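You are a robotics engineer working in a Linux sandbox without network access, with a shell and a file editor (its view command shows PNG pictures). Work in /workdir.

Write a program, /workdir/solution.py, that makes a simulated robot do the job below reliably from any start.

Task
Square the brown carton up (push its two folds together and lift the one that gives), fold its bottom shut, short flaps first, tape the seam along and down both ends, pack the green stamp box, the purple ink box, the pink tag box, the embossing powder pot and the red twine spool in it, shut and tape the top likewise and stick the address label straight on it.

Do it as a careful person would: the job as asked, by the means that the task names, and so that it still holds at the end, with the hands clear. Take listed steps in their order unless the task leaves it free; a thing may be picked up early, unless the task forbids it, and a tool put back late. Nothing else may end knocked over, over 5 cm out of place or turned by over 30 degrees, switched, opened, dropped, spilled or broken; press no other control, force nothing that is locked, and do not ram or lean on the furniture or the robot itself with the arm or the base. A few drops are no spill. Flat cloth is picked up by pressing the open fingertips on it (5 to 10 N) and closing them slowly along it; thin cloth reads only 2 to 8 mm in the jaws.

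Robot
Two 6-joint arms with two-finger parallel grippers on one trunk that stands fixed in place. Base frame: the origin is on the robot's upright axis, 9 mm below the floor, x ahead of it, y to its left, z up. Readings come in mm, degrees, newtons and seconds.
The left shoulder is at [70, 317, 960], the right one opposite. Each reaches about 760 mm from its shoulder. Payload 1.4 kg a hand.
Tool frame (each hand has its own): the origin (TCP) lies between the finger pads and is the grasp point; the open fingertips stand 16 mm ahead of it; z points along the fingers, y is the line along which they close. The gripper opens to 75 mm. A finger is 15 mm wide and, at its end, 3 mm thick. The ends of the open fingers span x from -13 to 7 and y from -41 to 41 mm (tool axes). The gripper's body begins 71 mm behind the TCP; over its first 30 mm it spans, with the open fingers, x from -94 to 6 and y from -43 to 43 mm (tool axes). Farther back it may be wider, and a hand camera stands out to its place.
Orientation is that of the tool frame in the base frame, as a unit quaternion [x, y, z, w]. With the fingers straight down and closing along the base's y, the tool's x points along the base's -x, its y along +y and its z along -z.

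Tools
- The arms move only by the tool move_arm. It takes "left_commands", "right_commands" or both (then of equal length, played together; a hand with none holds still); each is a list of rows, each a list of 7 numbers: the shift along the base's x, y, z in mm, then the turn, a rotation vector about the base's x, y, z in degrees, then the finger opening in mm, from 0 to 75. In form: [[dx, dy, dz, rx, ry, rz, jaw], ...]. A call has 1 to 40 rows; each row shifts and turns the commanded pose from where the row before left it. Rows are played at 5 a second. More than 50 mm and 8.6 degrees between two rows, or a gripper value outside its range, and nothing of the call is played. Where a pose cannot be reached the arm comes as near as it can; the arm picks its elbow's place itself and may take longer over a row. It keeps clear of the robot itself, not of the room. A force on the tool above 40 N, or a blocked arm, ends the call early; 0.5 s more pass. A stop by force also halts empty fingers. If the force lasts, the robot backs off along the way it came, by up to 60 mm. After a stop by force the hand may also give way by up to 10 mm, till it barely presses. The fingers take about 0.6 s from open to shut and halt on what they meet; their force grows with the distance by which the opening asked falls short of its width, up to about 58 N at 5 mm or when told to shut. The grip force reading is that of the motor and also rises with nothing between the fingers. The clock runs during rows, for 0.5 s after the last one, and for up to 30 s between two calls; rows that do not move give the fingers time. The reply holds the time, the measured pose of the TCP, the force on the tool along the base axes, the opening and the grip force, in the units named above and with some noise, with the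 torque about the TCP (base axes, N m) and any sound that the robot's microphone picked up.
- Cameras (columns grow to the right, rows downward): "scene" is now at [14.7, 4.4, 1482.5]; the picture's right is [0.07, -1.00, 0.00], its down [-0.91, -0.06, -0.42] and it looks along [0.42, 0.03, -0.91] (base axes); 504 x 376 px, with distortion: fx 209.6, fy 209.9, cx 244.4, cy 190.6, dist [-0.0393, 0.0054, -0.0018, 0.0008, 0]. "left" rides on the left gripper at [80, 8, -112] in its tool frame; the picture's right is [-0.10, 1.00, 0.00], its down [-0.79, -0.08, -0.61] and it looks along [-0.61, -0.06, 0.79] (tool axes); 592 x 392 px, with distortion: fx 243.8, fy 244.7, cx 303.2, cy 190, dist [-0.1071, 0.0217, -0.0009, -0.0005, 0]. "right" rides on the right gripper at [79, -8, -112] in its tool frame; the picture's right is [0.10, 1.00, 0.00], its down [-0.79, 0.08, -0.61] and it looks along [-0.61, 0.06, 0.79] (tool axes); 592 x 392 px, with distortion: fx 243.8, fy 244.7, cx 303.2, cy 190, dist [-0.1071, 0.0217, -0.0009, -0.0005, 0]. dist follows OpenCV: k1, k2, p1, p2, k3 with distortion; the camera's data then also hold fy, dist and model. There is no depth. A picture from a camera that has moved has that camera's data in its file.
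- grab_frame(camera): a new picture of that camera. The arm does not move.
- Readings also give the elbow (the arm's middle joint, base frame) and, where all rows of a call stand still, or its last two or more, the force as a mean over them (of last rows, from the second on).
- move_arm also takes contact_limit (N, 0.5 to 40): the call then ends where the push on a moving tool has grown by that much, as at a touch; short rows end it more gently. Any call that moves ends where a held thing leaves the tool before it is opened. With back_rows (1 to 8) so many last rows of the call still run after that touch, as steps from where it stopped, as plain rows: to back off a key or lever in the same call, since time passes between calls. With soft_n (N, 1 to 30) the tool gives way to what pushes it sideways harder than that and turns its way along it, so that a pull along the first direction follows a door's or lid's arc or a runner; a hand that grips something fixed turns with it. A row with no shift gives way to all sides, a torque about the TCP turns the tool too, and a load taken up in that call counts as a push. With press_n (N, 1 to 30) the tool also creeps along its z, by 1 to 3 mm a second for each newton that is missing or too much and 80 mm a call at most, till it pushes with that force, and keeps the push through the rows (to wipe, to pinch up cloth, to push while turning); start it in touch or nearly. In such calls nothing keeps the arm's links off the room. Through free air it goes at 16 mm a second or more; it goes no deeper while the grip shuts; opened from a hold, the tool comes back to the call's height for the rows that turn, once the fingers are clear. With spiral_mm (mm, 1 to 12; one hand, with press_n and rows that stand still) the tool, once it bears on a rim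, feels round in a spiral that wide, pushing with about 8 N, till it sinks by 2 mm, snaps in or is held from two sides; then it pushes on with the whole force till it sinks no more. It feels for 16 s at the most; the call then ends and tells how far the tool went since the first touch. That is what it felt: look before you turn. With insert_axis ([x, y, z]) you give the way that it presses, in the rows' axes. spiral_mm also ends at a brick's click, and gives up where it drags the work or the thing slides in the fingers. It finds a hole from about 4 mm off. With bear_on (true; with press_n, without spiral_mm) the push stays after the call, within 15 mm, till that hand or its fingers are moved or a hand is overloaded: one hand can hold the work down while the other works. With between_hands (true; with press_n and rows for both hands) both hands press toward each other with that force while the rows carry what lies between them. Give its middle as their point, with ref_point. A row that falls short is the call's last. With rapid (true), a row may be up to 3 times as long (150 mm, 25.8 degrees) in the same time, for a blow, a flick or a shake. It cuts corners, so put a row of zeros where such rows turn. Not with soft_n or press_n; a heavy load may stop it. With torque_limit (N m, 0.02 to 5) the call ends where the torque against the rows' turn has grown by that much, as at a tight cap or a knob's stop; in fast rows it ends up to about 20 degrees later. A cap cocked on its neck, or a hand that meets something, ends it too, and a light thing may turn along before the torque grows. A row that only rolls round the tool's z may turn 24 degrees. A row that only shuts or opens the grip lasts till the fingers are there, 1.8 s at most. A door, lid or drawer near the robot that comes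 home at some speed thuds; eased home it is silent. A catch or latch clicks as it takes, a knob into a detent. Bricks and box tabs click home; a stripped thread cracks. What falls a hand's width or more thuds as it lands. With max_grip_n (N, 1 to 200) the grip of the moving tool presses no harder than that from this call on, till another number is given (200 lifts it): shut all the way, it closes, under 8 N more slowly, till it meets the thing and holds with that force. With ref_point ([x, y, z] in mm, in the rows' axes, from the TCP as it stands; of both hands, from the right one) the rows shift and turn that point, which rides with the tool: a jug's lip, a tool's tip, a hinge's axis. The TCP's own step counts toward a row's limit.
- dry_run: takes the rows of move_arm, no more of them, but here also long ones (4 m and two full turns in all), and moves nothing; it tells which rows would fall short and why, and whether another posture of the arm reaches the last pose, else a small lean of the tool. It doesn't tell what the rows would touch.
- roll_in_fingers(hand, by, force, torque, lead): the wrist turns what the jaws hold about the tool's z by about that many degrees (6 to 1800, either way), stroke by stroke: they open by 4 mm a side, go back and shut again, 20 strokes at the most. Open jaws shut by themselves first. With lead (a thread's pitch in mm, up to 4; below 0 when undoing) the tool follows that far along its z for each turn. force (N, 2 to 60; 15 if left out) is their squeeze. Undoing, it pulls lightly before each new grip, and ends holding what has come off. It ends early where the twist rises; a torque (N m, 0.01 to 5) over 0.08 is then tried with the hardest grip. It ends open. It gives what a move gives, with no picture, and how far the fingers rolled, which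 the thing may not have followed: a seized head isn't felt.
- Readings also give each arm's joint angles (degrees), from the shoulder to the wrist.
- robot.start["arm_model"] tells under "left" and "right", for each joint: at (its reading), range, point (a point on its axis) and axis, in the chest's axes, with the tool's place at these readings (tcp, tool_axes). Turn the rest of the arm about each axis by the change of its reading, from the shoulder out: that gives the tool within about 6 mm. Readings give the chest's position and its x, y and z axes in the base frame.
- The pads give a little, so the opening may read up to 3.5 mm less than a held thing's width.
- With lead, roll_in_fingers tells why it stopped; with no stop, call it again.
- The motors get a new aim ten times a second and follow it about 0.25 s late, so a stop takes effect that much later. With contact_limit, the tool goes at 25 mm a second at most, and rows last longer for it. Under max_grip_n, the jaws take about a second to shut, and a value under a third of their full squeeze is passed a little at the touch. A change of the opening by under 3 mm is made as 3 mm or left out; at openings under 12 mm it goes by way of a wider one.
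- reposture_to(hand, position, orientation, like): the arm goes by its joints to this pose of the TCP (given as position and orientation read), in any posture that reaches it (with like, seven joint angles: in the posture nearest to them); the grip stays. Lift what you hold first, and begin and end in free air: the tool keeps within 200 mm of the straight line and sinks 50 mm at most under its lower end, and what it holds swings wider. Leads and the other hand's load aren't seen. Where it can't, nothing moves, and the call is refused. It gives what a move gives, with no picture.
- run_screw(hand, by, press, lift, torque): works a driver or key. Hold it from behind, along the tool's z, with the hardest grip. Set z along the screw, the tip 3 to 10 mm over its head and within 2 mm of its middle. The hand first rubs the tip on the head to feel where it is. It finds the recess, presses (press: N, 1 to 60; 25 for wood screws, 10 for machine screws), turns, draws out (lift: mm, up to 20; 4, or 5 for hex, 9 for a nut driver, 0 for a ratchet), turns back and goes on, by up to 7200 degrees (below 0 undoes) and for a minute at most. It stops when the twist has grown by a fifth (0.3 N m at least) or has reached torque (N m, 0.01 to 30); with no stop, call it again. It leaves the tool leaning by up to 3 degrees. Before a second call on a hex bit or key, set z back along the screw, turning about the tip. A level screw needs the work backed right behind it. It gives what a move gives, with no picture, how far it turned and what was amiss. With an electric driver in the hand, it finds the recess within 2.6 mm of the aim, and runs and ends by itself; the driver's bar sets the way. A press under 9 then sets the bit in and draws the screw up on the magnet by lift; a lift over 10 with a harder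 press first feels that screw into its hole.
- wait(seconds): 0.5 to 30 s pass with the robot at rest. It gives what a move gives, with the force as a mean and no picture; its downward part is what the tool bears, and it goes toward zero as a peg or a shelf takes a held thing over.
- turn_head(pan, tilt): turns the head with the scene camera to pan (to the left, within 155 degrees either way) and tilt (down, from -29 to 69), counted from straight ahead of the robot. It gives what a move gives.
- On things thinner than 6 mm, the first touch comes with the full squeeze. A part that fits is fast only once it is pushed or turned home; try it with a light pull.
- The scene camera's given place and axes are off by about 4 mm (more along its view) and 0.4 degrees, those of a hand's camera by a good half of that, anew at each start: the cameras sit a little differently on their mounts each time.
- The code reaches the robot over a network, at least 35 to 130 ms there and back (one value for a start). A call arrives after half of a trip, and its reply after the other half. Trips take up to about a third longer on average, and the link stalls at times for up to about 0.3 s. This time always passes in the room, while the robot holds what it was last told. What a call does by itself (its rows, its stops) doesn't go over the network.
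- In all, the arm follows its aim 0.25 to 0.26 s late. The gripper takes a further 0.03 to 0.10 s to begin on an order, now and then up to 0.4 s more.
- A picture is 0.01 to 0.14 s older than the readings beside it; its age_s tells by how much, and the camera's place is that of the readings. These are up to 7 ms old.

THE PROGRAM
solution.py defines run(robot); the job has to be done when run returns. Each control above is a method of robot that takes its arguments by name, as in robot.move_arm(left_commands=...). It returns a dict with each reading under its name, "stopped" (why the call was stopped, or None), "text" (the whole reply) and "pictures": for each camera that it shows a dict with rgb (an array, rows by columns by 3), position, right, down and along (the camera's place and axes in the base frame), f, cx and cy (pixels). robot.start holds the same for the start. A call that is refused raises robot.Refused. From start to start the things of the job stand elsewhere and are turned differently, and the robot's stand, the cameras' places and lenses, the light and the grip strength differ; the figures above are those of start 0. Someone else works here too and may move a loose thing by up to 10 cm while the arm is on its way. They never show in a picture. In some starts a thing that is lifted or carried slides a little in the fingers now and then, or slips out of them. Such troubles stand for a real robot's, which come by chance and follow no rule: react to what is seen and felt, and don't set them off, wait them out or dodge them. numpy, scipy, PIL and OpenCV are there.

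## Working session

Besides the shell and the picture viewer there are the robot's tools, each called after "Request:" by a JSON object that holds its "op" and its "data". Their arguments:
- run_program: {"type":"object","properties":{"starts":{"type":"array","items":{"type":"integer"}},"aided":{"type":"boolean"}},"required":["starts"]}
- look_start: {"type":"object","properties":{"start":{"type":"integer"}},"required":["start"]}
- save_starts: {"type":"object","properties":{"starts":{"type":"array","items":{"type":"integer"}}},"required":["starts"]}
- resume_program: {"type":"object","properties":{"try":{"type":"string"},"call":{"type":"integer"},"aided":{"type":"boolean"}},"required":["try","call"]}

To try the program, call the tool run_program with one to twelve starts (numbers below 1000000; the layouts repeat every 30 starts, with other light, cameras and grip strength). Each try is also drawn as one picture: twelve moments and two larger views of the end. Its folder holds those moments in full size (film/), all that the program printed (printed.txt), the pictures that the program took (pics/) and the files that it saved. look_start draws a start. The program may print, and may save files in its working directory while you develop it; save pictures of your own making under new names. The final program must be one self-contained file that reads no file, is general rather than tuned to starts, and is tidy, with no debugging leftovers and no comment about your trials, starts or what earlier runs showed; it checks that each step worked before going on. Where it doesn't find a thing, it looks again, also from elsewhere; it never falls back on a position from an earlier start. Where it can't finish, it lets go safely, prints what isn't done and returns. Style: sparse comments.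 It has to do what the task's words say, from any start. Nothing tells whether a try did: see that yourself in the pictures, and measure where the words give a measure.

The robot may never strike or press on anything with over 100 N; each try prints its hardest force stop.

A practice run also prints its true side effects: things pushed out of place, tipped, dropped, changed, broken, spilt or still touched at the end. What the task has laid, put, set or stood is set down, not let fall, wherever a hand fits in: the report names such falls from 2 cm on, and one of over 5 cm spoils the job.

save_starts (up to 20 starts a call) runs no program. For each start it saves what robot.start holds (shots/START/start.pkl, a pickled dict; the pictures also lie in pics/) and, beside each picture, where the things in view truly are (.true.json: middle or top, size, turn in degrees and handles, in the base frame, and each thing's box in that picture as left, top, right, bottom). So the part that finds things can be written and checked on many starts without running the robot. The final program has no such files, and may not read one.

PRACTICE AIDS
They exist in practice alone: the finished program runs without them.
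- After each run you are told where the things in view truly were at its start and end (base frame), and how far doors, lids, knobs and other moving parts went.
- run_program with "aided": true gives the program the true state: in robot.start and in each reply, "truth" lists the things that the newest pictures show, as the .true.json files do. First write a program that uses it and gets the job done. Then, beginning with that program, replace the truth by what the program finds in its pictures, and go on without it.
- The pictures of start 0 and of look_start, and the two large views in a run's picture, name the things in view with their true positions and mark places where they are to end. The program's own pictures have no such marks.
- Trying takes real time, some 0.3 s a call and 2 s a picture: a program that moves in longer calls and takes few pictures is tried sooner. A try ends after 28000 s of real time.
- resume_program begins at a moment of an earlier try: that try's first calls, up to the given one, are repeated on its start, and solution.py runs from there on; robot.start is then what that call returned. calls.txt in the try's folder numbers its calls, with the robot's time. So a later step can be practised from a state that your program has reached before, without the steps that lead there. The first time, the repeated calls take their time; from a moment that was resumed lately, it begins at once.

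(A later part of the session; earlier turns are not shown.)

Request:
{"op": "run_program", "data": {"starts": [137,138,139,140,141,142,143,144,145,146], "aided": true}}

```text
start 137: the program ran to its end; ended at 1154 s after 597 calls; force stops 0; side effects: none; picture: runs/085_start137/film.png
truly, at the start (base frame, mm): green stamp box middle [250.0, 568.0, 769.0], turned 8.0 degrees; brown carton inside top [305.0, 191.0, 827.0], turned -102.0 degrees; purple ink box middle [263.0, 481.0, 767.0], turned 8.0 degrees; pink tag box middle [276.0, 392.0, 765.0], turned 8.0 degrees; embossing powder pot middle [337.0, 538.0, 773.0], turned 8.0 degrees; red twine spool middle [351.0, 444.0, 774.0], turned 8.0 degrees; address label middle [467.0, -315.0, 824.0], turned -102.0 degrees; brown carton back bottom flap middle [231.0, 53.0, 759.0], turned to 0.0 degrees (shut 90.0, open 0.0); brown carton back wall middle [318.0, 35.0, 759.0], turned to 178.0 degrees (shut 90.0, open 0.0); brown carton back top flap middle [405.0, 17.0, 759.0], turned to 0.0 degrees (shut 90.0, open 0.0); brown carton left bottom flap middle [271.0, 228.0, 757.0], turned to 0.0 degrees (shut 90.0, open 0.0); brown carton front bottom flap middle [261.0, 200.0, 750.0], turned to 0.0 degrees (shut 90.0, open 0.0); brown carton left wall middle [354.0, 211.0, 757.0], turned to 2.0 degrees (shut 90.0, open 0.0); brown carton front top flap middle [435.0, 164.0, 750.0], turned to 0.0 degrees (shut 90.0, open 0.0); brown carton left top flap middle [438.0, 194.0, 757.0], turned to 0.0 degrees (shut 90.0, open 0.0); order goods board middle [299.0, 482.0, 753.0], turned 8.0 degrees
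truly, at the end (base frame, mm): brown carton middle [392.0, 138.0, 801.0], turned 39.0 degrees; address label middle [465.0, 54.0, 854.0], turned -49.0 degrees; brown carton front top flap middle [416.0, 108.0, 852.0], turned to 90.0 degrees (shut 90.0, open 0.0); brown carton left top flap middle [388.0, 35.0, 848.0], turned to 89.7 degrees (shut 90.0, open 0.0)
truly, parts that move: brown carton back bottom flap turns from 90 (shut) to 0 (open) degrees: 0 at the start, -0.5 to 90.5 on the way, 89.9 at the end; brown carton back wall turns from 90 (shut) to 0 (open) degrees: 178 at the start, 45 to 178 on the way, 90.2 at the end; brown carton back top flap turns from 90 (shut) to 0 (open) degrees: 0 at the start, -1.1 to 90.2 on the way, 90 at the end; brown carton left bottom flap turns from 90 (shut) to 0 (open) degrees: 0 at the start, 0 to 96 on the way, 89.7 at the end; brown carton front bottom flap turns from 90 (shut) to 0 (open) degrees: 0 at the start, -0.5 to 90.3 on the way, 89.9 at the end; brown carton left wall turns from 90 (shut) to 0 (open) degrees: 2 at the start, 2 to 135 on the way, 89.8 at the end; brown carton front top flap turns from 90 (shut) to 0 (open) degrees: 0 at the start, -0.5 to 90.7 on the way, 90 at the end; brown carton left top flap turns from 90 (shut) to 0 (open) degrees: 0 at the start, -95.3 to 96 on the way, 89.7 at the end
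reached 10 597 1153.4

start 138: the program ran to its end; ended at 1162 s after 620 calls; force stops 0; side effects: none; picture: runs/085_start138/film.png
truly, at the start (base frame, mm): brown carton middle [370.0, -49.0, 741.0], turned -95.0 degrees; green stamp box middle [428.0, 138.0, 760.0], turned 142.0 degrees; brown carton inside top [326.0, -45.0, 817.0], turned -95.0 degrees; purple ink box middle [482.0, 207.0, 758.0], turned 142.0 degrees; pink tag box middle [537.0, 279.0, 756.0], turned 142.0 degrees; embossing powder pot middle [389.0, 221.0, 764.0], turned 142.0 degrees; red twine spool middle [447.0, 296.0, 765.0], turned 142.0 degrees; address label middle [315.0, -568.0, 814.0], turned -100.0 degrees; order goods board middle [456.0, 232.0, 744.0], turned 142.0 degrees; red tape gun middle [314.0, -400.0, 768.0], turned -11.0 degrees; label feeder middle [341.0, -573.0, 776.0], turned -100.0 degrees; brown carton left wall middle [372.0, -19.0, 747.0], turned to 2.0 degrees (shut 90.0, open 0.0); brown carton left bottom flap middle [288.0, -12.0, 747.0], turned to 0.0 degrees (shut 90.0, open 0.0); brown carton left top flap middle [457.0, -25.0, 747.0], turned to 0.0 degrees (shut 90.0, open 0.0); brown carton front bottom flap middle [282.0, -42.0, 741.0], turned to 0.0 degrees (shut 90.0, open 0.0); brown carton front top flap middle [459.0, -56.0, 741.0], turned to 0.0 degrees (shut 90.0, open 0.0)
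truly, at the end (base frame, mm): brown carton middle [526.0, -131.0, 791.0], turned -151.0 degrees; address label middle [500.0, -91.0, 844.0], turned -60.0 degrees
truly, parts that move: brown carton left wall turns from 90 (shut) to 0 (open) degrees: 2 at the start, 2 to 135 on the way, 89.7 at the end; brown carton left bottom flap turns from 90 (shut) to 0 (open) degrees: 0 at the start, 0 to 102.7 on the way, 89.7 at the end; brown carton left top flap turns from 90 (shut) to 0 (open) degrees: 0 at the start, -95 to 98.5 on the way, 89.8 at the end; brown carton front bottom flap turns from 90 (shut) to 0 (open) degrees: 0 at the start, -1.2 to 90.3 on the way, 89.9 at the end; brown carton front top flap turns from 90 (shut) to 0 (open) degrees: 0 at the start, -0.5 to 90.3 on the way, 90.1 at the end; brown carton back bottom flap turns from 90 (shut) to 0 (open) degrees: 0 at the start, -1.5 to 90.6 on the way, 89.9 at the end; brown carton back wall turns from 90 (shut) to 0 (open) degrees: 178 at the start, 45 to 178 on the way, 90.3 at the end; brown carton right bottom flap turns from 90 (shut) to 0 (open) degrees: -0 at the start, -0 to 101.8 on the way, 89.7 at the end
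reached 10 620 1161.3

start 139: the program ran to its end; ended at 1124 s after 601 calls; force stops 1, the hardest at 60 N; side effects: none; picture: runs/085_start139/film.png
truly, at the start (base frame, mm): brown carton middle [368.0, 172.0, 733.0], turned -106.0 degrees; green stamp box middle [423.0, 560.0, 752.0], turned -3.0 degrees; brown carton inside top [325.0, 184.0, 810.0], turned -106.0 degrees; purple ink box middle [418.0, 472.0, 750.0], turned -3.0 degrees; pink tag box middle [414.0, 382.0, 748.0], turned -3.0 degrees; embossing powder pot middle [502.0, 514.0, 756.0], turned -3.0 degrees; red twine spool middle [498.0, 419.0, 757.0], turned -3.0 degrees; address label middle [396.0, -319.0, 806.0], turned -107.0 degrees; brown carton back bottom flap middle [242.0, 52.0, 742.0], turned to 0.0 degrees (shut 90.0, open 0.0); brown carton back wall middle [328.0, 28.0, 742.0], turned to 178.0 degrees (shut 90.0, open 0.0); brown carton back top flap middle [413.0, 4.0, 742.0], turned to 0.0 degrees (shut 90.0, open 0.0); brown carton front bottom flap middle [283.0, 196.0, 733.0], turned to 0.0 degrees (shut 90.0, open 0.0); brown carton left bottom flap middle [295.0, 224.0, 739.0], turned to 0.0 degrees (shut 90.0, open 0.0); brown carton left wall middle [376.0, 201.0, 739.0], turned to 2.0 degrees (shut 90.0, open 0.0); red tape gun middle [431.0, -143.0, 760.0], turned 2.0 degrees; brown carton front top flap middle [454.0, 148.0, 733.0], turned to 0.0 degrees (shut 90.0, open 0.0)
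truly, at the end (base frame, mm): brown carton middle [491.0, 16.0, 784.0], turned -145.0 degrees; address label middle [463.0, 51.0, 836.0], turned -55.0 degrees
truly, parts that move: brown carton back bottom flap turns from 90 (shut) to 0 (open) degrees: 0 at the start, -1.5 to 90.5 on the way, 89.9 at the end; brown carton back wall turns from 90 (shut) to 0 (open) degrees: 178 at the start, 45 to 178 on the way, 90.4 at the end; brown carton back top flap turns from 90 (shut) to 0 (open) degrees: 0 at the start, -1.1 to 90.6 on the way, 89.9 at the end; brown carton front bottom flap turns from 90 (shut) to 0 (open) degrees: 0 at the start, -1.4 to 90.3 on the way, 89.9 at the end; brown carton left bottom flap turns from 90 (shut) to 0 (open) degrees: 0 at the start, 0 to 96.5 on the way, 89.7 at the end; brown carton left wall turns from 90 (shut) to 0 (open) degrees: 2 at the start, 2 to 135 on the way, 89.6 at the end; brown carton front top flap turns from 90 (shut) to 0 (open) degrees: 0 at the start, 0 to 90.3 on the way, 90.1 at the end; brown carton left top flap turns from 90 (shut) to 0 (open) degrees: 0 at the start, -93.8 to 94.2 on the way, 89.8 at the end
reached 10 601 1123.3

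start 140: the program ran to its end; ended at 1101 s after 593 calls; force stops 0; side effects: none; picture: runs/085_start140/film.png
truly, at the start (base frame, mm): brown carton middle [415.0, 203.0, 734.0], turned -60.0 degrees; green stamp box middle [517.0, 477.0, 753.0], turned -91.0 degrees; brown carton inside top [376.0, 180.0, 811.0], turned -60.0 degrees; purple ink box middle [429.0, 478.0, 751.0], turned -91.0 degrees; pink tag box middle [339.0, 479.0, 749.0], turned -91.0 degrees; embossing powder pot middle [474.0, 396.0, 757.0], turned -91.0 degrees; red twine spool middle [379.0, 397.0, 758.0], turned -91.0 degrees; address label middle [474.0, -327.0, 807.0], turned -70.0 degrees; brown carton front bottom flap middle [338.0, 158.0, 734.0], turned to 0.0 degrees (shut 90.0, open 0.0); brown carton left bottom flap middle [326.0, 186.0, 740.0], turned to 0.0 degrees (shut 90.0, open 0.0); brown carton back bottom flap middle [414.0, 29.0, 743.0], turned to 0.0 degrees (shut 90.0, open 0.0); brown carton left wall middle [399.0, 229.0, 740.0], turned to 2.0 degrees (shut 90.0, open 0.0); order goods board middle [425.0, 442.0, 737.0], turned -91.0 degrees; brown carton back wall middle [491.0, 74.0, 743.0], turned to 178.0 degrees (shut 90.0, open 0.0); brown carton left top flap middle [473.0, 272.0, 740.0], turned to 0.0 degrees (shut 90.0, open 0.0); brown carton front top flap middle [491.0, 248.0, 734.0], turned to 0.0 degrees (shut 90.0, open 0.0)
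truly, at the end (base frame, mm): brown carton middle [492.0, -2.0, 785.0], turned -148.0 degrees; address label middle [466.0, 35.0, 837.0], turned -58.0 degrees
truly, parts that move: brown carton front bottom flap turns from 90 (shut) to 0 (open) degrees: 0 at the start, -1 to 90.3 on the way, 90 at the end; brown carton left bottom flap turns from 90 (shut) to 0 (open) degrees: 0 at the start, 0 to 100.2 on the way, 89.7 at the end; brown carton back bottom flap turns from 90 (shut) to 0 (open) degrees: 0 at the start, -1.5 to 90.6 on the way, 90 at the end; brown carton left wall turns from 90 (shut) to 0 (open) degrees: 2 at the start, 2 to 110.8 on the way, 89.8 at the end; brown carton back wall turns from 90 (shut) to 0 (open) degrees: 178 at the start, 45 to 178 on the way, 90.2 at the end; brown carton left top flap turns from 90 (shut) to 0 (open) degrees: 0 at the start, -98.5 to 96 on the way, 89.8 at the end; brown carton front top flap turns from 90 (shut) to 0 (open) degrees: 0 at the start, -0.3 to 90.3 on the way, 90.2 at the end; brown carton back top flap turns from 90 (shut) to 0 (open) degrees: 0 at the start, -1.1 to 90.7 on the way, 90.1 at the end
reached 10 593 1100.3

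start 141: the program ran to its end; ended at 1065 s after 582 calls; force stops 0; side effects: none; picture: runs/085_start141/film.png
truly, at the start (base frame, mm): brown carton middle [409.0, -39.0, 747.0], turned -98.0 degrees; green stamp box middle [493.0, 349.0, 766.0], turned -43.0 degrees; brown carton inside top [365.0, -33.0, 823.0], turned -98.0 degrees; purple ink box middle [433.0, 285.0, 764.0], turned -43.0 degrees; pink tag box middle [371.0, 220.0, 762.0], turned -43.0 degrees; embossing powder pot middle [524.0, 263.0, 770.0], turned -43.0 degrees; red twine spool middle [459.0, 193.0, 771.0], turned -43.0 degrees; brown carton front bottom flap middle [321.0, -27.0, 747.0], turned to 0.0 degrees (shut 90.0, open 0.0); brown carton back bottom flap middle [301.0, -176.0, 756.0], turned to 0.0 degrees (shut 90.0, open 0.0); brown carton left bottom flap middle [329.0, 2.0, 753.0], turned to 0.0 degrees (shut 90.0, open 0.0); brown carton back wall middle [389.0, -188.0, 756.0], turned to 178.0 degrees (shut 90.0, open 0.0); brown carton left wall middle [413.0, -9.0, 753.0], turned to 2.0 degrees (shut 90.0, open 0.0); order goods board middle [456.0, 258.0, 750.0], turned -43.0 degrees; brown carton front top flap middle [497.0, -51.0, 747.0], turned to 0.0 degrees (shut 90.0, open 0.0); brown carton back top flap middle [477.0, -200.0, 756.0], turned to 0.0 degrees (shut 90.0, open 0.0); brown carton left top flap middle [498.0, -21.0, 753.0], turned to 0.0 degrees (shut 90.0, open 0.0)
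truly, at the end (base frame, mm): brown carton middle [541.0, -107.0, 797.0], turned -150.0 degrees; address label middle [516.0, -68.0, 850.0], turned -60.0 degrees
truly, parts that move: brown carton front bottom flap turns from 90 (shut) to 0 (open) degrees: 0 at the start, -1.3 to 90.3 on the way, 89.9 at the end; brown carton back bottom flap turns from 90 (shut) to 0 (open) degrees: 0 at the start, -1.5 to 90.6 on the way, 89.9 at the end; brown carton left bottom flap turns from 90 (shut) to 0 (open) degrees: 0 at the start, 0 to 101.2 on the way, 89.7 at the end; brown carton back wall turns from 90 (shut) to 0 (open) degrees: 178 at the start, 45 to 178 on the way, 90.2 at the end; brown carton left wall turns from 90 (shut) to 0 (open) degrees: 2 at the start, 2 to 111.4 on the way, 89.8 at the end; brown carton front top flap turns from 90 (shut) to 0 (open) degrees: 0 at the start, 0 to 90.3 on the way, 90.1 at the end; brown carton back top flap turns from 90 (shut) to 0 (open) degrees: 0 at the start, -1.2 to 90.8 on the way, 90.1 at the end; brown carton left top flap turns from 90 (shut) to 0 (open) degrees: 0 at the start, -92.2 to 98 on the way, 89.8 at the end
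reached 10 582 1065.0

start 142: the program ran to its end; ended at 1100 s after 592 calls; force stops 0; side effects: none; picture: runs/085_start142/film.png
truly, at the start (base frame, mm): brown carton middle [427.0, 162.0, 748.0], turned -1.0 degrees; green stamp box middle [511.0, 445.0, 767.0], turned -84.0 degrees; brown carton inside top [426.0, 117.0, 825.0], turned -1.0 degrees; purple ink box middle [423.0, 436.0, 765.0], turned -84.0 degrees; pink tag box middle [334.0, 427.0, 763.0], turned -84.0 degrees; embossing powder pot middle [477.0, 360.0, 771.0], turned -84.0 degrees; red twine spool middle [383.0, 350.0, 772.0], turned -84.0 degrees; address label middle [491.0, -367.0, 822.0], turned -91.0 degrees; brown carton left bottom flap middle [396.0, 78.0, 755.0], turned to 0.0 degrees (shut 90.0, open 0.0); brown carton front bottom flap middle [426.0, 73.0, 748.0], turned to 0.0 degrees (shut 90.0, open 0.0); brown carton left wall middle [397.0, 162.0, 755.0], turned to 2.0 degrees (shut 90.0, open 0.0); brown carton left top flap middle [398.0, 247.0, 755.0], turned to 0.0 degrees (shut 90.0, open 0.0); brown carton front top flap middle [428.0, 251.0, 748.0], turned to 0.0 degrees (shut 90.0, open 0.0); brown carton back bottom flap middle [576.0, 71.0, 757.0], turned to 0.0 degrees (shut 90.0, open 0.0); order goods board middle [423.0, 400.0, 751.0], turned -84.0 degrees; red tape gun middle [515.0, -185.0, 775.0], turned 6.0 degrees
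truly, at the end (base frame, mm): brown carton middle [503.0, -47.0, 799.0], turned -149.0 degrees; address label middle [477.0, -8.0, 852.0], turned -59.0 degrees
truly, parts that move: brown carton left bottom flap turns from 90 (shut) to 0 (open) degrees: 0 at the start, 0 to 99.9 on the way, 89.7 at the end; brown carton front bottom flap turns from 90 (shut) to 0 (open) degrees: 0 at the start, -1.5 to 90.3 on the way, 90 at the end; brown carton left wall turns from 90 (shut) to 0 (open) degrees: 2 at the start, 2 to 106.5 on the way, 89.7 at the end; brown carton left top flap turns from 90 (shut) to 0 (open) degrees: 0 at the start, -93.7 to 99.9 on the way, 89.7 at the end; brown carton front top flap turns from 90 (shut) to 0 (open) degrees: 0 at the start, -0.9 to 90.2 on the way, 90 at the end; brown carton back bottom flap turns from 90 (shut) to 0 (open) degrees: 0 at the start, -1.5 to 90.6 on the way, 90 at the end; brown carton back wall turns from 90 (shut) to 0 (open) degrees: 178 at the start, 45 to 178 on the way, 90.3 at the end; brown carton back top flap turns from 90 (shut) to 0 (open) degrees: 0 at the start, -1.3 to 90.9 on the way, 90 at the end
reached 10 592 1099.3

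start 143: the program ran to its end; ended at 1108 s after 596 calls; force stops 0; side effects: none; picture: runs/085_start143/film.png
truly, at the start (base frame, mm): brown carton middle [413.0, 216.0, 751.0], turned -67.0 degrees; green stamp box middle [441.0, 412.0, 771.0], turned -172.0 degrees; brown carton inside top [373.0, 198.0, 828.0], turned -67.0 degrees; purple ink box middle [429.0, 499.0, 769.0], turned -172.0 degrees; pink tag box middle [417.0, 589.0, 767.0], turned -172.0 degrees; embossing powder pot middle [354.0, 443.0, 775.0], turned -172.0 degrees; red twine spool middle [341.0, 537.0, 776.0], turned -172.0 degrees; address label middle [570.0, -276.0, 825.0], turned -61.0 degrees; brown carton back bottom flap middle [391.0, 43.0, 760.0], turned to 0.0 degrees (shut 90.0, open 0.0); brown carton front bottom flap middle [332.0, 181.0, 751.0], turned to 0.0 degrees (shut 90.0, open 0.0); brown carton left bottom flap middle [324.0, 210.0, 758.0], turned to 0.0 degrees (shut 90.0, open 0.0); brown carton back wall middle [473.0, 78.0, 760.0], turned to 178.0 degrees (shut 90.0, open 0.0); brown carton left wall middle [402.0, 243.0, 758.0], turned to 2.0 degrees (shut 90.0, open 0.0); order goods board middle [393.0, 499.0, 755.0], turned -172.0 degrees; red tape gun middle [481.0, -89.0, 779.0], turned 5.0 degrees; brown carton back top flap middle [554.0, 113.0, 760.0], turned to 0.0 degrees (shut 90.0, open 0.0)
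truly, at the end (base frame, mm): brown carton middle [479.0, 61.0, 802.0], turned -142.0 degrees; address label middle [452.0, 96.0, 855.0], turned -51.0 degrees; brown carton right top flap middle [378.0, 79.0, 849.0], turned to 89.8 degrees (shut 90.0, open 0.0); brown carton back top flap middle [408.0, 152.0, 853.0], turned to 90.1 degrees (shut 90.0, open 0.0)
truly, parts that move: brown carton back bottom flap turns from 90 (shut) to 0 (open) degrees: 0 at the start, -1.5 to 90.5 on the way, 90 at the end; brown carton front bottom flap turns from 90 (shut) to 0 (open) degrees: 0 at the start, -0.5 to 90.3 on the way, 90 at the end; brown carton left bottom flap turns from 90 (shut) to 0 (open) degrees: 0 at the start, 0 to 98 on the way, 89.7 at the end; brown carton back wall turns from 90 (shut) to 0 (open) degrees: 178 at the start, 45 to 178 on the way, 90.3 at the end; brown carton left wall turns from 90 (shut) to 0 (open) degrees: 2 at the start, 2 to 135 on the way, 89.7 at the end; brown carton back top flap turns from 90 (shut) to 0 (open) degrees: 0 at the start, -1.1 to 90.7 on the way, 90.1 at the end; brown carton left top flap turns from 90 (shut) to 0 (open) degrees: 0 at the start, -97.8 to 95.4 on the way, 89.8 at the end; brown carton front top flap turns from 90 (shut) to 0 (open) degrees: 0 at the start, 0 to 90.3 on the way, 90.1 at the end
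reached 10 596 1107.2

start 144: the program ran to its end; ended at 1113 s after 592 calls; force stops 1, the hardest at 40 N; side effects: none; picture: runs/085_start144/film.png
truly, at the start (base frame, mm): green stamp box middle [395.0, 324.0, 763.0], turned 126.0 degrees; brown carton inside top [487.0, 153.0, 820.0], turned -82.0 degrees; purple ink box middle [467.0, 375.0, 761.0], turned 126.0 degrees; pink tag box middle [540.0, 428.0, 759.0], turned 126.0 degrees; embossing powder pot middle [382.0, 416.0, 767.0], turned 126.0 degrees; red twine spool middle [459.0, 471.0, 768.0], turned 126.0 degrees; address label middle [668.0, -333.0, 817.0], turned -83.0 degrees; brown carton back bottom flap middle [464.0, -2.0, 753.0], turned to 0.0 degrees (shut 90.0, open 0.0); brown carton right bottom flap middle [472.0, -31.0, 746.0], turned to -0.0 degrees (shut 90.0, open 0.0); brown carton front bottom flap middle [444.0, 147.0, 744.0], turned to 0.0 degrees (shut 90.0, open 0.0); brown carton left bottom flap middle [443.0, 177.0, 750.0], turned to 0.0 degrees (shut 90.0, open 0.0); brown carton back wall middle [552.0, 11.0, 753.0], turned to 178.0 degrees (shut 90.0, open 0.0); brown carton left wall middle [527.0, 189.0, 750.0], turned to 2.0 degrees (shut 90.0, open 0.0); order goods board middle [449.0, 407.0, 747.0], turned 126.0 degrees; brown carton back top flap middle [640.0, 23.0, 753.0], turned to 0.0 degrees (shut 90.0, open 0.0); red tape gun middle [606.0, -149.0, 771.0], turned 4.0 degrees
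truly, at the end (base frame, mm): brown carton middle [537.0, -36.0, 794.0], turned -146.0 degrees; address label middle [508.0, -2.0, 847.0], turned -56.0 degrees
truly, parts that move: brown carton back bottom flap turns from 90 (shut) to 0 (open) degrees: 0 at the start, -0.7 to 90.6 on the way, 89.9 at the end; brown carton right bottom flap turns from 90 (shut) to 0 (open) degrees: -0 at the start, -0 to 101.4 on the way, 89.7 at the end; brown carton front bottom flap turns from 90 (shut) to 0 (open) degrees: 0 at the start, -0.5 to 90.3 on the way, 90 at the end; brown carton left bottom flap turns from 90 (shut) to 0 (open) degrees: 0 at the start, 0 to 100.4 on the way, 89.7 at the end; brown carton back wall turns from 90 (shut) to 0 (open) degrees: 178 at the start, 45 to 178 on the way, 90.2 at the end; brown carton left wall turns from 90 (shut) to 0 (open) degrees: 2 at the start, 2 to 111.5 on the way, 89.7 at the end; brown carton back top flap turns from 90 (shut) to 0 (open) degrees: 0 at the start, -1.5 to 90.6 on the way, 90 at the end; brown carton left top flap turns from 90 (shut) to 0 (open) degrees: 0 at the start, -94.5 to 94.7 on the way, 89.8 at the end
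reached 10 592 1112.5

start 145: the program ran to its end; ended at 1090 s after 582 calls; force stops 0; side effects: none; picture: runs/085_start145/film.png
truly, at the start (base frame, mm): green stamp box middle [323.0, 593.0, 757.0], turned 62.0 degrees; brown carton inside top [426.0, 272.0, 815.0], turned -68.0 degrees; purple ink box middle [401.0, 552.0, 755.0], turned 62.0 degrees; pink tag box middle [480.0, 510.0, 753.0], turned 62.0 degrees; embossing powder pot middle [398.0, 646.0, 761.0], turned 62.0 degrees; red twine spool middle [482.0, 602.0, 762.0], turned 62.0 degrees; address label middle [622.0, -203.0, 811.0], turned -82.0 degrees; brown carton back bottom flap middle [443.0, 117.0, 747.0], turned to 0.0 degrees (shut 90.0, open 0.0); brown carton front bottom flap middle [385.0, 255.0, 738.0], turned to 0.0 degrees (shut 90.0, open 0.0); brown carton back wall middle [525.0, 151.0, 747.0], turned to 178.0 degrees (shut 90.0, open 0.0); brown carton left bottom flap middle [378.0, 285.0, 745.0], turned to 0.0 degrees (shut 90.0, open 0.0); red tape gun middle [564.0, -64.0, 765.0], turned 11.0 degrees; order goods board middle [421.0, 582.0, 741.0], turned 62.0 degrees; brown carton left wall middle [456.0, 317.0, 745.0], turned to 2.0 degrees (shut 90.0, open 0.0); brown carton back top flap middle [607.0, 184.0, 747.0], turned to 0.0 degrees (shut 90.0, open 0.0)
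truly, at the end (base frame, mm): brown carton middle [506.0, 62.0, 789.0], turned -142.0 degrees; address label middle [477.0, 97.0, 841.0], turned -51.0 degrees
truly, parts that move: brown carton back bottom flap turns from 90 (shut) to 0 (open) degrees: 0 at the start, -1.2 to 90.6 on the way, 89.9 at the end; brown carton front bottom flap turns from 90 (shut) to 0 (open) degrees: 0 at the start, -1.5 to 90.3 on the way, 89.9 at the end; brown carton back wall turns from 90 (shut) to 0 (open) degrees: 178 at the start, 45 to 178 on the way, 90.2 at the end; brown carton left bottom flap turns from 90 (shut) to 0 (open) degrees: 0 at the start, 0 to 99.4 on the way, 89.7 at the end; brown carton left wall turns from 90 (shut) to 0 (open) degrees: 2 at the start, 2 to 135 on the way, 89.8 at the end; brown carton back top flap turns from 90 (shut) to 0 (open) degrees: 0 at the start, -1.2 to 90.8 on the way, 90.1 at the end; brown carton left top flap turns from 90 (shut) to 0 (open) degrees: 0 at the start, -95.1 to 97.4 on the way, 89.8 at the end; brown carton right bottom flap turns from 90 (shut) to 0 (open) degrees: -0 at the start, -0 to 99.8 on the way, 89.7 at the end
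reached 10 582 1089.7

start 146: the program ran to its end; ended at 1058 s after 574 calls; force stops 0; side effects: none; picture: runs/085_start146/film.png
truly, at the start (base frame, mm): brown carton middle [426.0, 127.0, 737.0], turned -91.0 degrees; green stamp box middle [287.0, 346.0, 756.0], turned 115.0 degrees; brown carton inside top [382.0, 128.0, 814.0], turned -91.0 degrees; purple ink box middle [367.0, 383.0, 754.0], turned 115.0 degrees; pink tag box middle [449.0, 420.0, 752.0], turned 115.0 degrees; embossing powder pot middle [291.0, 438.0, 760.0], turned 115.0 degrees; red twine spool middle [378.0, 477.0, 761.0], turned 115.0 degrees; address label middle [578.0, -385.0, 810.0], turned -60.0 degrees; brown carton back bottom flap middle [334.0, -21.0, 746.0], turned to 0.0 degrees (shut 90.0, open 0.0); order goods board middle [356.0, 417.0, 740.0], turned 115.0 degrees; brown carton back wall middle [423.0, -23.0, 746.0], turned to 178.0 degrees (shut 90.0, open 0.0); brown carton front bottom flap middle [337.0, 129.0, 737.0], turned to 0.0 degrees (shut 90.0, open 0.0); brown carton left bottom flap middle [342.0, 159.0, 743.0], turned to 0.0 degrees (shut 90.0, open 0.0); brown carton left wall middle [427.0, 157.0, 743.0], turned to 2.0 degrees (shut 90.0, open 0.0); brown carton back top flap middle [512.0, -25.0, 746.0], turned to 0.0 degrees (shut 90.0, open 0.0); brown carton left top flap middle [512.0, 155.0, 743.0], turned to 0.0 degrees (shut 90.0, open 0.0)
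truly, at the end (base frame, mm): brown carton middle [510.0, -44.0, 788.0], turned -147.0 degrees; address label middle [481.0, -9.0, 840.0], turned -56.0 degrees
truly, parts that move: brown carton back bottom flap turns from 90 (shut) to 0 (open) degrees: 0 at the start, -1.2 to 90.5 on the way, 89.9 at the end; brown carton back wall turns from 90 (shut) to 0 (open) degrees: 178 at the start, 45 to 178 on the way, 90.2 at the end; brown carton front bottom flap turns from 90 (shut) to 0 (open) degrees: 0 at the start, -1.4 to 90.3 on the way, 89.9 at the end; brown carton left bottom flap turns from 90 (shut) to 0 (open) degrees: 0 at the start, 0 to 98.5 on the way, 89.7 at the end; brown carton left wall turns from 90 (shut) to 0 (open) degrees: 2 at the start, 2 to 110.4 on the way, 89.8 at the end; brown carton back top flap turns from 90 (shut) to 0 (open) degrees: 0 at the start, -1.2 to 90.7 on the way, 90.1 at the end; brown carton left top flap turns from 90 (shut) to 0 (open) degrees: 0 at the start, -93.4 to 96.3 on the way, 89.8 at the end; brown carton front top flap turns from 90 (shut) to 0 (open) degrees: 0 at the start, 0 to 90.3 on the way, 90.1 at the end
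reached 10 574 1057.3
```

```bash
cd /workdir; grep -n -B7 -A6 -E "FORCE|'stopped'" runs/085_start139/log.txt | cut -c1-230 | head -50; echo; grep -n -B7 -A6 -E "FORCE|'stopped'" runs/085_start144/log.txt | cut -c1-230 | head -40
```

```text
223-562 t1056   taped [1] [57.3 57.1 55.5 53.5 55.5 55.2 54.1 53.5 52.2 53.8 51.8 51.3 51.6 52 51.1 50.9 50.5 49.3 50.1 49.7]
224-562 t1056   taped [1] [26.3 25.9 24.6 24 25 29.3 35.6]
225-562 t1056   laying 0 [334.9 -163.3 755.2] [0 0 2.3] 0
226-565 t1058   gauge 0.68 [1.6 -0.1 -3.2 1.3 -1.2 -0.1]
227-571 t1066 STEP 9 stick the label on
228-571 t1066   swing 14 149.15
229-574 t1070   fit label feeder ok 0.72 [391.3 -318.4 803.8 -17.2] d [-0.1 0 1.1 0.1] [([421.0, -327.0, 769.0], -107.0)]
230:579 t1077   !! {'stopped': 'stopped in row 2 (right hand): the force on the tool passed its limit at 60 N (the readings are from after the stop); the commanded pose is now the measured one', 'stopped in row 2 (right hand)': 't
231-583 t1085   fit carton ok 0.61 [443.7 80.8 727.7 -145.1 0.2 89 84.9 89 78.1] d [0.7 1 1.8 -0 ] BB=89 BT=90 FT=90
232-585 t1085   gauge 0.58 [1.2 -0 2.6 -0.7 0.2 -0.7]
233-599 t1123   fit carton ok 0.60 [441 79.7 729.2 -145.6 1.5 89 85.9 89 79.1] d [-2.7 -1.1 1.5 -0.5] BT=89 FT=90
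234-601 t1123   fit address label ok 0.91 [458.5 50.6 834.5 34.9] d [-2.2 -0.2 -2.2 0.5] [([463.0, 51.0, 836.0], -55.0)]
235-601 t1123   label [-1.9 -33.9 -0.2] 0.49

15-69 t95   fit carton ok 0.49 [426.9 82.2 741.3 -68.9] d [11.9 10.2 1.7 1.1] [365.0, 137.0, 820.0] -69 LW=2
16-73 t100   fit carton ok 0.51 [426.5 82.6 740.7 -69.1] d [-0.4 0.4 -0.7 -0.2] [365.0, 137.0, 820.0] -69 LW=2
17-79 t111   fit carton ok 0.50 [420 71.1 741.3 -69.3] d [5 -0.9 1.7 0.7] [359.0, 126.0, 820.0] -69 LW=2
18-83 t116   fit carton ok 0.51 [416.6 72.5 744.9 -69.5] d [-3.4 1.4 3.6 -0.2] [359.0, 126.0, 820.0] -69 LW=2
19-87 t123   touch 1.04 1.96 5.48 3.60 15.60
20-88 t127   squeezed 24.01 5.18 3.10 15.10
21-89 t130   bend 36 [2.2 178.8 2.8] [0.8 -159.4 89 ] 20.11
22:90 t133   !! {'stopped': 'stopped in row 15 (left hand): the force on the tool passed its limit at 40 N (the readings are from after the stop); the commanded pose is now the measured one', 'stopped in row 15 (left hand)': 'the 
23-90 t133   bend 90 [14 98.3 4.1] [-3.9 -169 145.6] 66.10
24-91 t137   bend 90 [2.4 52.8 4.9] [0.2 -134.9 150.7] 131.47
25-93 t145   bend 149 [-1.2 180.6 218.4] [4.7 -45.5 108.4] 117.66
26-98 t152   fit carton ok 0.59 [424.6 64.9 741.9 -72.3 3.4 5.1 0.7 2.5 -0.4] d [-14 51.3 2.2 -2.7] [389.0, 54.0, 820.0] -73 LW=87
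27-98 t152   fit carton NO 0.19 [448.5 -12.9 739.7 -69.5 25 0 0 0 0 ] d [0 0 0 0] [389.0, 54.0, 820.0] -73 LW=87
28-98 t152   fit carton NO 0.24 [457.7 -37.6 739.7 -69.5 50 0 0 0 0 ] d [0 0 0 0] [389.0, 54.0, 820.0] -73 LW=87
```

```bash
cd /workdir && cat src/c_bot.py
```

```text
# ---------------------------------------------------------------- motion

STIFFNESS = np.radians(vec(80, 80, 80, 10, 10, 10))
NO_FORCE = np.zeros(3)
FRICTION = vec(0.12, 0.3, 0.28, 0.25, 0.25, 0.22)
FLEX = vec(0.03, 0.035, 0.025, 0.31, 0.7, 0.3)
BACKLASH = -vec(0.12, 0.02, 0, 0.01, 0.02, 0.01)


def detour(start, end, rooms, spread, wanted):
    """A short path that keeps each kind of room as wanted, or as much as its ends allow; and what it lacks of that."""
    s = np.linspace(0, 1, 21)
    bends = np.array([np.interp(s, (0, 0.25, 0.75, 1), shape) for shape in ((0, 1, 0, 0), (0, 0, 1, 0))]).T
    line = start + s[:, None] * (end - start)
    direct = np.array(rooms(line[None]))
    need = np.minimum(wanted, np.minimum(direct[..., :1] + 2 * wanted * s, direct[..., -1:] + 2 * wanted * (1 - s)))
    best, lack, random = np.zeros((2, len(start))), need - direct, np.random.default_rng(0)
    for scale in (1, 1, 0.6, 0.4, 0.25, 0.15) if lack.max() > 0.15 * wanted else ():
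        tries = best + scale * np.linspace(0, 1.3, 90)[:, None, None] * random.normal(0, spread, (90,) + best.shape)
        paths = line + bends @ tries
        lacks = np.maximum(need - rooms(paths), 0).max(0)
        i = (dot(lacks, lacks) + 20 * norm(np.diff(paths, axis=1) / spread).sum(1)).argmin()
        best, lack = tries[i], lacks[i]
    return line + bends @ best, lack.max()


def as_balls(points, radius=0):
    return np.pad(points, ((0, 0), (0, 1)), constant_values=radius)


def apart(balls, others):
    a, b = balls[..., :3], np.swapaxes(others[..., :3], -1, -2)
    squared = dot(a, a)[..., None] + (b * b).sum(-2)[..., None, :] - 2 * a @ b
    return (np.sqrt(abs(squared)) - balls[..., 3:] - others[..., None, :, 3]).min((-1, -2))


def clearance(balls, solids):
    return np.min([solid.gap(balls).min(-1) for solid in solids], 0, initial=np.inf)


class Arm:
    """The joints are springs: a force is made by aiming beyond the pose wanted."""

    def __init__(self, start, name):
        self.name, self.side = name, 1 if name == "left" else -1
        self.kin, self.told = Kinematics(start, name), Kinematics(start, name)
        self.offset, self.trim, self.sense = np.zeros((3, 6))
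        self.mount = np.eye(4)
        self.jaw = np.clip(start[name + "_width"], 0, 75)
        self.release()
        self.read(start)
        self.camera = inv(self.reading) @ camera_pose(start["pictures"][name])
        self.resync()

    def release(self):
        self.point, self.load, self.thing, self.held = TIP, (TIP, 0), None, None

    def hold(self, thing, grasp, point=None, load=(TIP, 0)):
        """The grasp, the working point and the weight's place are given in the thing's frame."""
        back, corners = inv(grasp), thing.corners[::1 + len(thing.corners) // 36]
        self.thing, self.grasp, self.hold_as = thing, grasp, partial(self.hold, thing, point=point, load=load)
        self.point, self.load = TIP if point is None else apply(back, point), (apply(back, load[0]), load[1])
        self.held = carried(back, as_balls(corners, 4))

    def read(self, reply):
        self.q = self.kin.angles(reply[self.name + "_joint angles"])
        self.reading = pose(reply[self.name + "_position"],
                            Rotation.from_quat(reply[self.name + "_orientation"]).as_matrix())
        self.width = reply[self.name + "_width"]

    def resync(self):
        self.force = NO_FORCE
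        self.sent, self.goal = self.reading, self.pose
        self.track = self.kin.solve(self.goal)[0]

    def effort(self, q, force):
        return self.kin.torque(q, self.point, force) + self.kin.torque(q, self.load[0], self.load[1] * Z)

    def misreading(self, q, effort, sense):
        return self.offset + BACKLASH * sense - FLEX * (self.kin.weight(q) + effort)

    @property
    def pose(self):
        true = self.q + self.misreading(self.q, self.effort(self.q, self.force), self.sense)
        return self.kin.fk(true) @ inv(self.told.fk(self.q)) @ self.reading

    @property
    def tip(self):
        return apply(self.pose, self.point)

    def bearing(self, p):
        return azimuth(np.asarray(p)[:2] - self.kin.base[:2])

    def balls(self, bare=False):
        return self.kin.balls(self.kin.solve(self.pose)[0], self.width, None if bare else self.held)

    def mirrored(self, q):
        return vec(*q) * (-self.side, 1, 1, 1, -self.side, -self.side)

    def room(self, q, solids=(), other=None, jaw=None, bare=False):
        """Millimetres between the arm in these postures and the robot itself, the solids or the other arm's balls."""
        jaw = self.jaw if jaw is None else jaw
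        aimed, balls = self.told.balls(q - self.offset, jaw), self.kin.balls(q, jaw, None if bare else self.held)[..., 6:, :]
        own = np.minimum(apart(aimed[..., 14:, :], aimed[..., :5, :]), clearance(aimed[..., 6:, :], ROBOT_BODY)) - 10
        return np.minimum(np.minimum(own, clearance(balls, solids)), np.inf if other is None else apart(balls, other) - 10)

    def command(self, T, force):
        """The pose to send so that the tool comes to rest at T, pushing with this force."""
        kin = self.kin
        q = kin.solve(kin.nearest(T, self.point))[0]
        self.sense = np.clip(self.sense + (q - self.track) / 0.15, -1, 1)
        self.track = q
        effort = self.effort(q, force)
        aim = q - self.misreading(q, effort, self.sense) + effort / STIFFNESS + FRICTION * self.sense + self.trim
        low = np.maximum(kin.low + 0.5, (-180, -180, 20, -180, -180, -180))
        return self.told.fk(np.clip(aim, low, kin.high - 0.5))


class Bot:
    def __init__(self, robot):
        self.robot = robot
        self.arms = self.left, self.right = Arm(robot.start, "left"), Arm(robot.start, "right")
        self.mount = np.eye(4)
        self.heard = ""

    def call(self, name, **arguments):
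        try:
            reply = getattr(self.robot, name)(**arguments)
        except self.robot.Refused as refusal:
            raise Failed(f"{name} was refused: {refusal}")
        if "left_position" in reply:
            for arm in self.arms:
                arm.read(reply)
        self.heard += str(reply.get("heard", ""))
        for arm in self.arms:
            gone = f"({arm.name} hand): the held thing left" in str(reply.get("stopped"))
            if arm.thing and (gone or arm.width < min(np.ptp(arm.thing.corners, axis=0).min() - 2, 8)):
                raise self.lose(arm)
        return reply

    def lose(self, arm):
        thing = arm.thing
        thing.values[:2], thing.lost = (arm.pose @ inv(arm.grasp))[:2, 3], True
        arm.release()
        for arm in self.arms:
            arm.resync()
        return Failed(f"the {thing.name} slipped out of the fingers")

    def move(self, paths, speed=35, turn=6.5, jaw=None, **options):
        """Plays waypoints (a pose, or a pose and a force) for one arm or both. False if it ended early."""
        length = max(map(len, paths.values()))
        ways = {}
        for arm, path in paths.items():
            way = [(arm.goal, arm.force)] + [w if isinstance(w, tuple) else (w, NO_FORCE) for w in path]
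            ways[arm] = way + way[-1:] * (length + 1 - len(way))
            arm.jaw = arm.jaw if jaw is None else jaw
        rows = []
        for i in range(length):
            legs = {arm: way[i] + way[i + 1] for arm, way in ways.items()}
            n = math.ceil(max(max(norm(B[:3, 3] - A[:3, 3]) / speed, norm(turn_between(A, B)) / turn,
                                  norm(g - f) / 2.5, 1) for A, f, B, g in legs.values()) - 0.01)
            for s in np.arange(1, n + 1) / n:
                for arm, (A, f, B, g) in legs.items():
                    arm.goal, arm.force = blend(A, B, s, arm.point), f + s * (g - f)
                rows += self.rows_to({arm: arm.command(arm.goal, arm.force) for arm in legs})
        for i in range(0, len(rows), 40):
            reply = self.call("move_arm", **options,
                              **{arm.name + "_commands": [row[arm] for row in rows[i:i + 40]] for arm in paths})
            if reply["stopped"] or "as far as the arm can" in reply["text"] or "would meet" in reply["text"]:
                for arm in paths:
                    arm.resync()
                return False
        return True

    @staticmethod
    def rows_to(commands):
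        steps = {arm: np.r_[T[:3, 3] - arm.sent[:3, 3], turn_between(arm.sent, T)] for arm, T in commands.items()}
        n = math.ceil(max(max(norm(step[:3]) / 49, norm(step[3:]) / 8.5, 0.5) for step in steps.values()))
        for arm, T in commands.items():
            arm.sent = T
        return [{arm: [*map(float, step / n), float(arm.jaw)] for arm, step in steps.items()}] * n

    def go(self, arm, *path, **options):
        return self.move({arm: path}, **options)

    def both(self, path_of, **options):
        return self.move({arm: path_of(arm) for arm in self.arms}, **options)

    def grip(self, arm, jaw, **options):
        self.go(arm, *[(arm.goal, arm.force)] * 2, jaw=jaw, **options)
        return arm.width

    def settle(self, *arms, times=2):
        """Takes out what friction and load leave between the goal and the pose reached."""
        for _ in range(times):
            for arm in arms:
                miss = arm.track - arm.kin.solve(arm.pose)[0]
                beyond = miss * arm.sense < 0
                arm.trim = arm.trim + np.where(beyond, miss - np.clip(miss, -FRICTION, FRICTION), miss)
                arm.sense = np.where(beyond & (abs(miss) > 0.12), np.sign(miss), arm.sense)
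            self.move({arm: [arm.goal] for arm in arms})

    def travel(self, goals, fences, solids, jaw=None, haste=1):
        """Moves one arm or both to free poses, by the joints and around what is in the way."""
        def rooms(q):
            limits = np.minimum(np.minimum(q - arm.kin.low, arm.kin.high - q).min(-1), q[..., 2] - 28)
            balls = arm.kin.balls(q, arm.jaw, arm.held)[..., 6:, :]
            return arm.room(q, (), other), clearance(balls, fences), clearance(balls, solids or fences), 10 * limits

        plans = []
        for order in itertools.permutations(goals):
            paths, worst = {}, 0
            other = next((arm.balls() for arm in self.arms if arm not in goals), None)
            for arm in order:
                end = arm.kin.solve(arm.kin.nearest(goals[arm], arm.point))[0]
                paths[arm], lack = detour(arm.track, end, rooms, vec(10, 14, 18, 18, 14, 20), 25)
                other, worst = arm.kin.balls(paths[arm], arm.jaw, arm.held), max(worst, lack)
            plans.append((worst, paths))
            if worst < 8:
                break
        worst, paths = min(plans, key=lambda plan: plan[0])
        if worst > 24:
            raise Failed("there is no free way for the arm")
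        ways = {arm: arm.kin.fk(path) for arm, path in paths.items()}
        rows = np.max([[max(norm(B[:3, 3] - A[:3, 3]) / 42, norm(turn_between(A, B)) / 7.5, 1e-3) for A, B in zip(way, way[1:])]
                       for way in ways.values()], 0)
        pace = np.r_[0.4, np.ones(int(rows.sum())), 0.5, 0.2]
        stops = np.interp(pace.cumsum() / pace.sum(), np.r_[0, rows.cumsum() / rows.sum()], range(21))
        for arm in paths:
            arm.trim = 0 * arm.trim
        return self.move({arm: list(arm.kin.fk(np.array([np.interp(stops, range(21), q) for q in path.T]).T))
                          for arm, path in paths.items()}, 49 * haste, 8.5 * haste, jaw)
```

```bash
cd /workdir && cat src/k_label.py; sed -n 574,584p runs/085_start139/calls.txt | cut -c1-420; sed -n 230p runs/085_start139/log.txt; ls runs/085_start139/pics | tail -22
```

```text
# ---------------------------------------------------------------- the label

LABEL_END, PINCH = -57, 17
LAYING = (-20, 66), (-24, 58), (-32, 44), (-39, 28), (-43, 14), (-44, 8)


def pincher(arm, along, up, dip, swing):
    """Fingers above and below the label's end, swung to the arm's inner side in the plane of their pads."""
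    return tip_at((along, 0, up), level(arm, 0, dip) @ rot(Y, -swing))


class Labelling(Packing):
    def laying(self, along, up):
        return pincher(self.right, along, up, 30, self.swing)

    def label_spot(self):
        return self.along() @ pose((0, -35, 2))

    def dab(self, x, y, up, force=0):
        return self.label_spot() @ tip_at((x, y, up), slanted(-90, 60)), -force * Z

    def take_label(self):
        """Pinches the end that stands out over the feeder, peels the label off and holds it over the carton."""
        def at(along, up, dip=44):
            return feeder.frame @ pincher(right, LABEL_END + along, up, dip, self.swing)

        def cost(swing):
            poses = [pincher(right, LABEL_END + along, up, dip, swing) for along, up, dip in ((-15, 80, 48), (-15, 0, 48), (PINCH, 0, 44))]
            q, margin = right.kin.solve(feeder.frame @ poses)
            return lack(right.room(q, self.obstacles(feeder), jaw=30).min(), 22) + lack(margin.min(), 12) + (swing / 5) ** 2

        def hover():
            self.swing = min(range(-20, 31, 2), key=cost)
            log("  swing", self.swing, cost(self.swing))
            return {right: at(-15, 80, 48)}

        (left, right), feeder = self.arms, self.feeder
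        self.approach(feeder, hover, "scene", right, jaw=30)
        self.go(right, at(-15, 0, 48), speed=15)
        self.settle(right)
        self.go(right, at(PINCH, 0), speed=6)
        self.grip(right, 0, max_grip_n=200)
        pinch = LABEL_END + PINCH
        right.hold(Thing("address label", label_shape, feeder.values, 8), pincher(right, pinch, 0, -11, self.swing), pinch * X)
        self.go(right, at(PINCH + 3, 20), at(PINCH + 14, 45), at(PINCH + 32, 80), at(PINCH + 32, 125), speed=7)
        self.approach(self.carton, lambda: {right: self.label_spot() @ self.laying(-20, 105), left: self.dab(30, 70, 150)[0]}, "scene", left)
        if self.gauge(right, "scene", left, droop=8) < 0.2:
            right.release()
            raise Failed("the label does not come off the feeder")

    def stick_label(self):
        """Lays the label down from its far end on; the left hand pins it, and presses it on all over."""
        self.insist(self.take_label)
        (left, right), label, dab, F = self.arms, self.right.thing, self.dab, self.label_spot()
        lies = self.laying(*LAYING[0]) @ inv(right.grasp)
        F = F @ inv(frame(0, lies[1, 3], 0, azimuth(lies[:3, 1]) - 90))
        self.go(right, F @ self.laying(-20, 85), speed=10)
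        self.settle(right)
        self.go(right, *[F @ self.laying(*stage) for stage in LAYING], speed=4)
        self.go(left, dab(25, 0, 30), speed=25)
        self.go(left, dab(25, 0, 2), dab(25, 0, 0, 5), speed=8)
        right.release()
        self.grip(right, 12)
        self.go(right, F @ self.laying(-85, 10), speed=5)
        self.go(right, F @ self.laying(-130, 60), speed=20)
        dabs = [dab(x, y, *stage) for x, y in grid((42, 0, -42), (-23, 23)) for stage in ((12,), (1,), (0, 5), (0, 5), (1,), (12,))]
        self.go(left, dab(25, 0, 1), dab(25, 0, 12), *dabs, speed=14)
        self.go(left, dab(30, 150, 90))
        self.park()
        self.find(self.carton, "scene")
        label.values = vec(*self.label_spot()[:3, 3], heading(self.along()))
        self.find(label, "scene", right)
        lies = inv(self.along()) @ label.frame
        log("  label", lies[:3, 3], heading(lies))
        if abs(heading(lies)) > 8 or (abs(apply(lies, label.corners)) > (END, HALF_WIDTH + 5, 10)).any():
            raise Failed("the label does not lie straight on the carton")


574 1070.3 s grab_frame
575 1072.4 s move_arm
576 1073.3 s move_arm
577 1074.1 s move_arm
578 1075.9 s move_arm
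579 1077.0 s move_arm
580 1081.4 s move_arm
581 1084.8 s move_arm
582 1084.8 s grab_frame
583 1084.9 s grab_frame
584 1085.5 s grab_frame
579 t1077   !! {'stopped': 'stopped in row 2 (right hand): the force on the tool passed its limit at 60 N (the readings are from after the stop); the commanded pose is now the measured one', 'stopped in row 2 (right hand)': 'the force on the tool passed its limit at 60 N (the readings are from after the stop); the commanded pose is now the measured one'}
586_scene.json
586_scene.png
587_right.json
587_right.png
595_scene.json
595_scene.png
596_right.json
596_right.png
604_scene.json
604_scene.png
605_left.json
605_left.png
606_scene.json
606_scene.png
607_left.json
607_left.png
621_scene.json
621_scene.png
622_scene.json
622_scene.png
623_right.json
623_right.png
```

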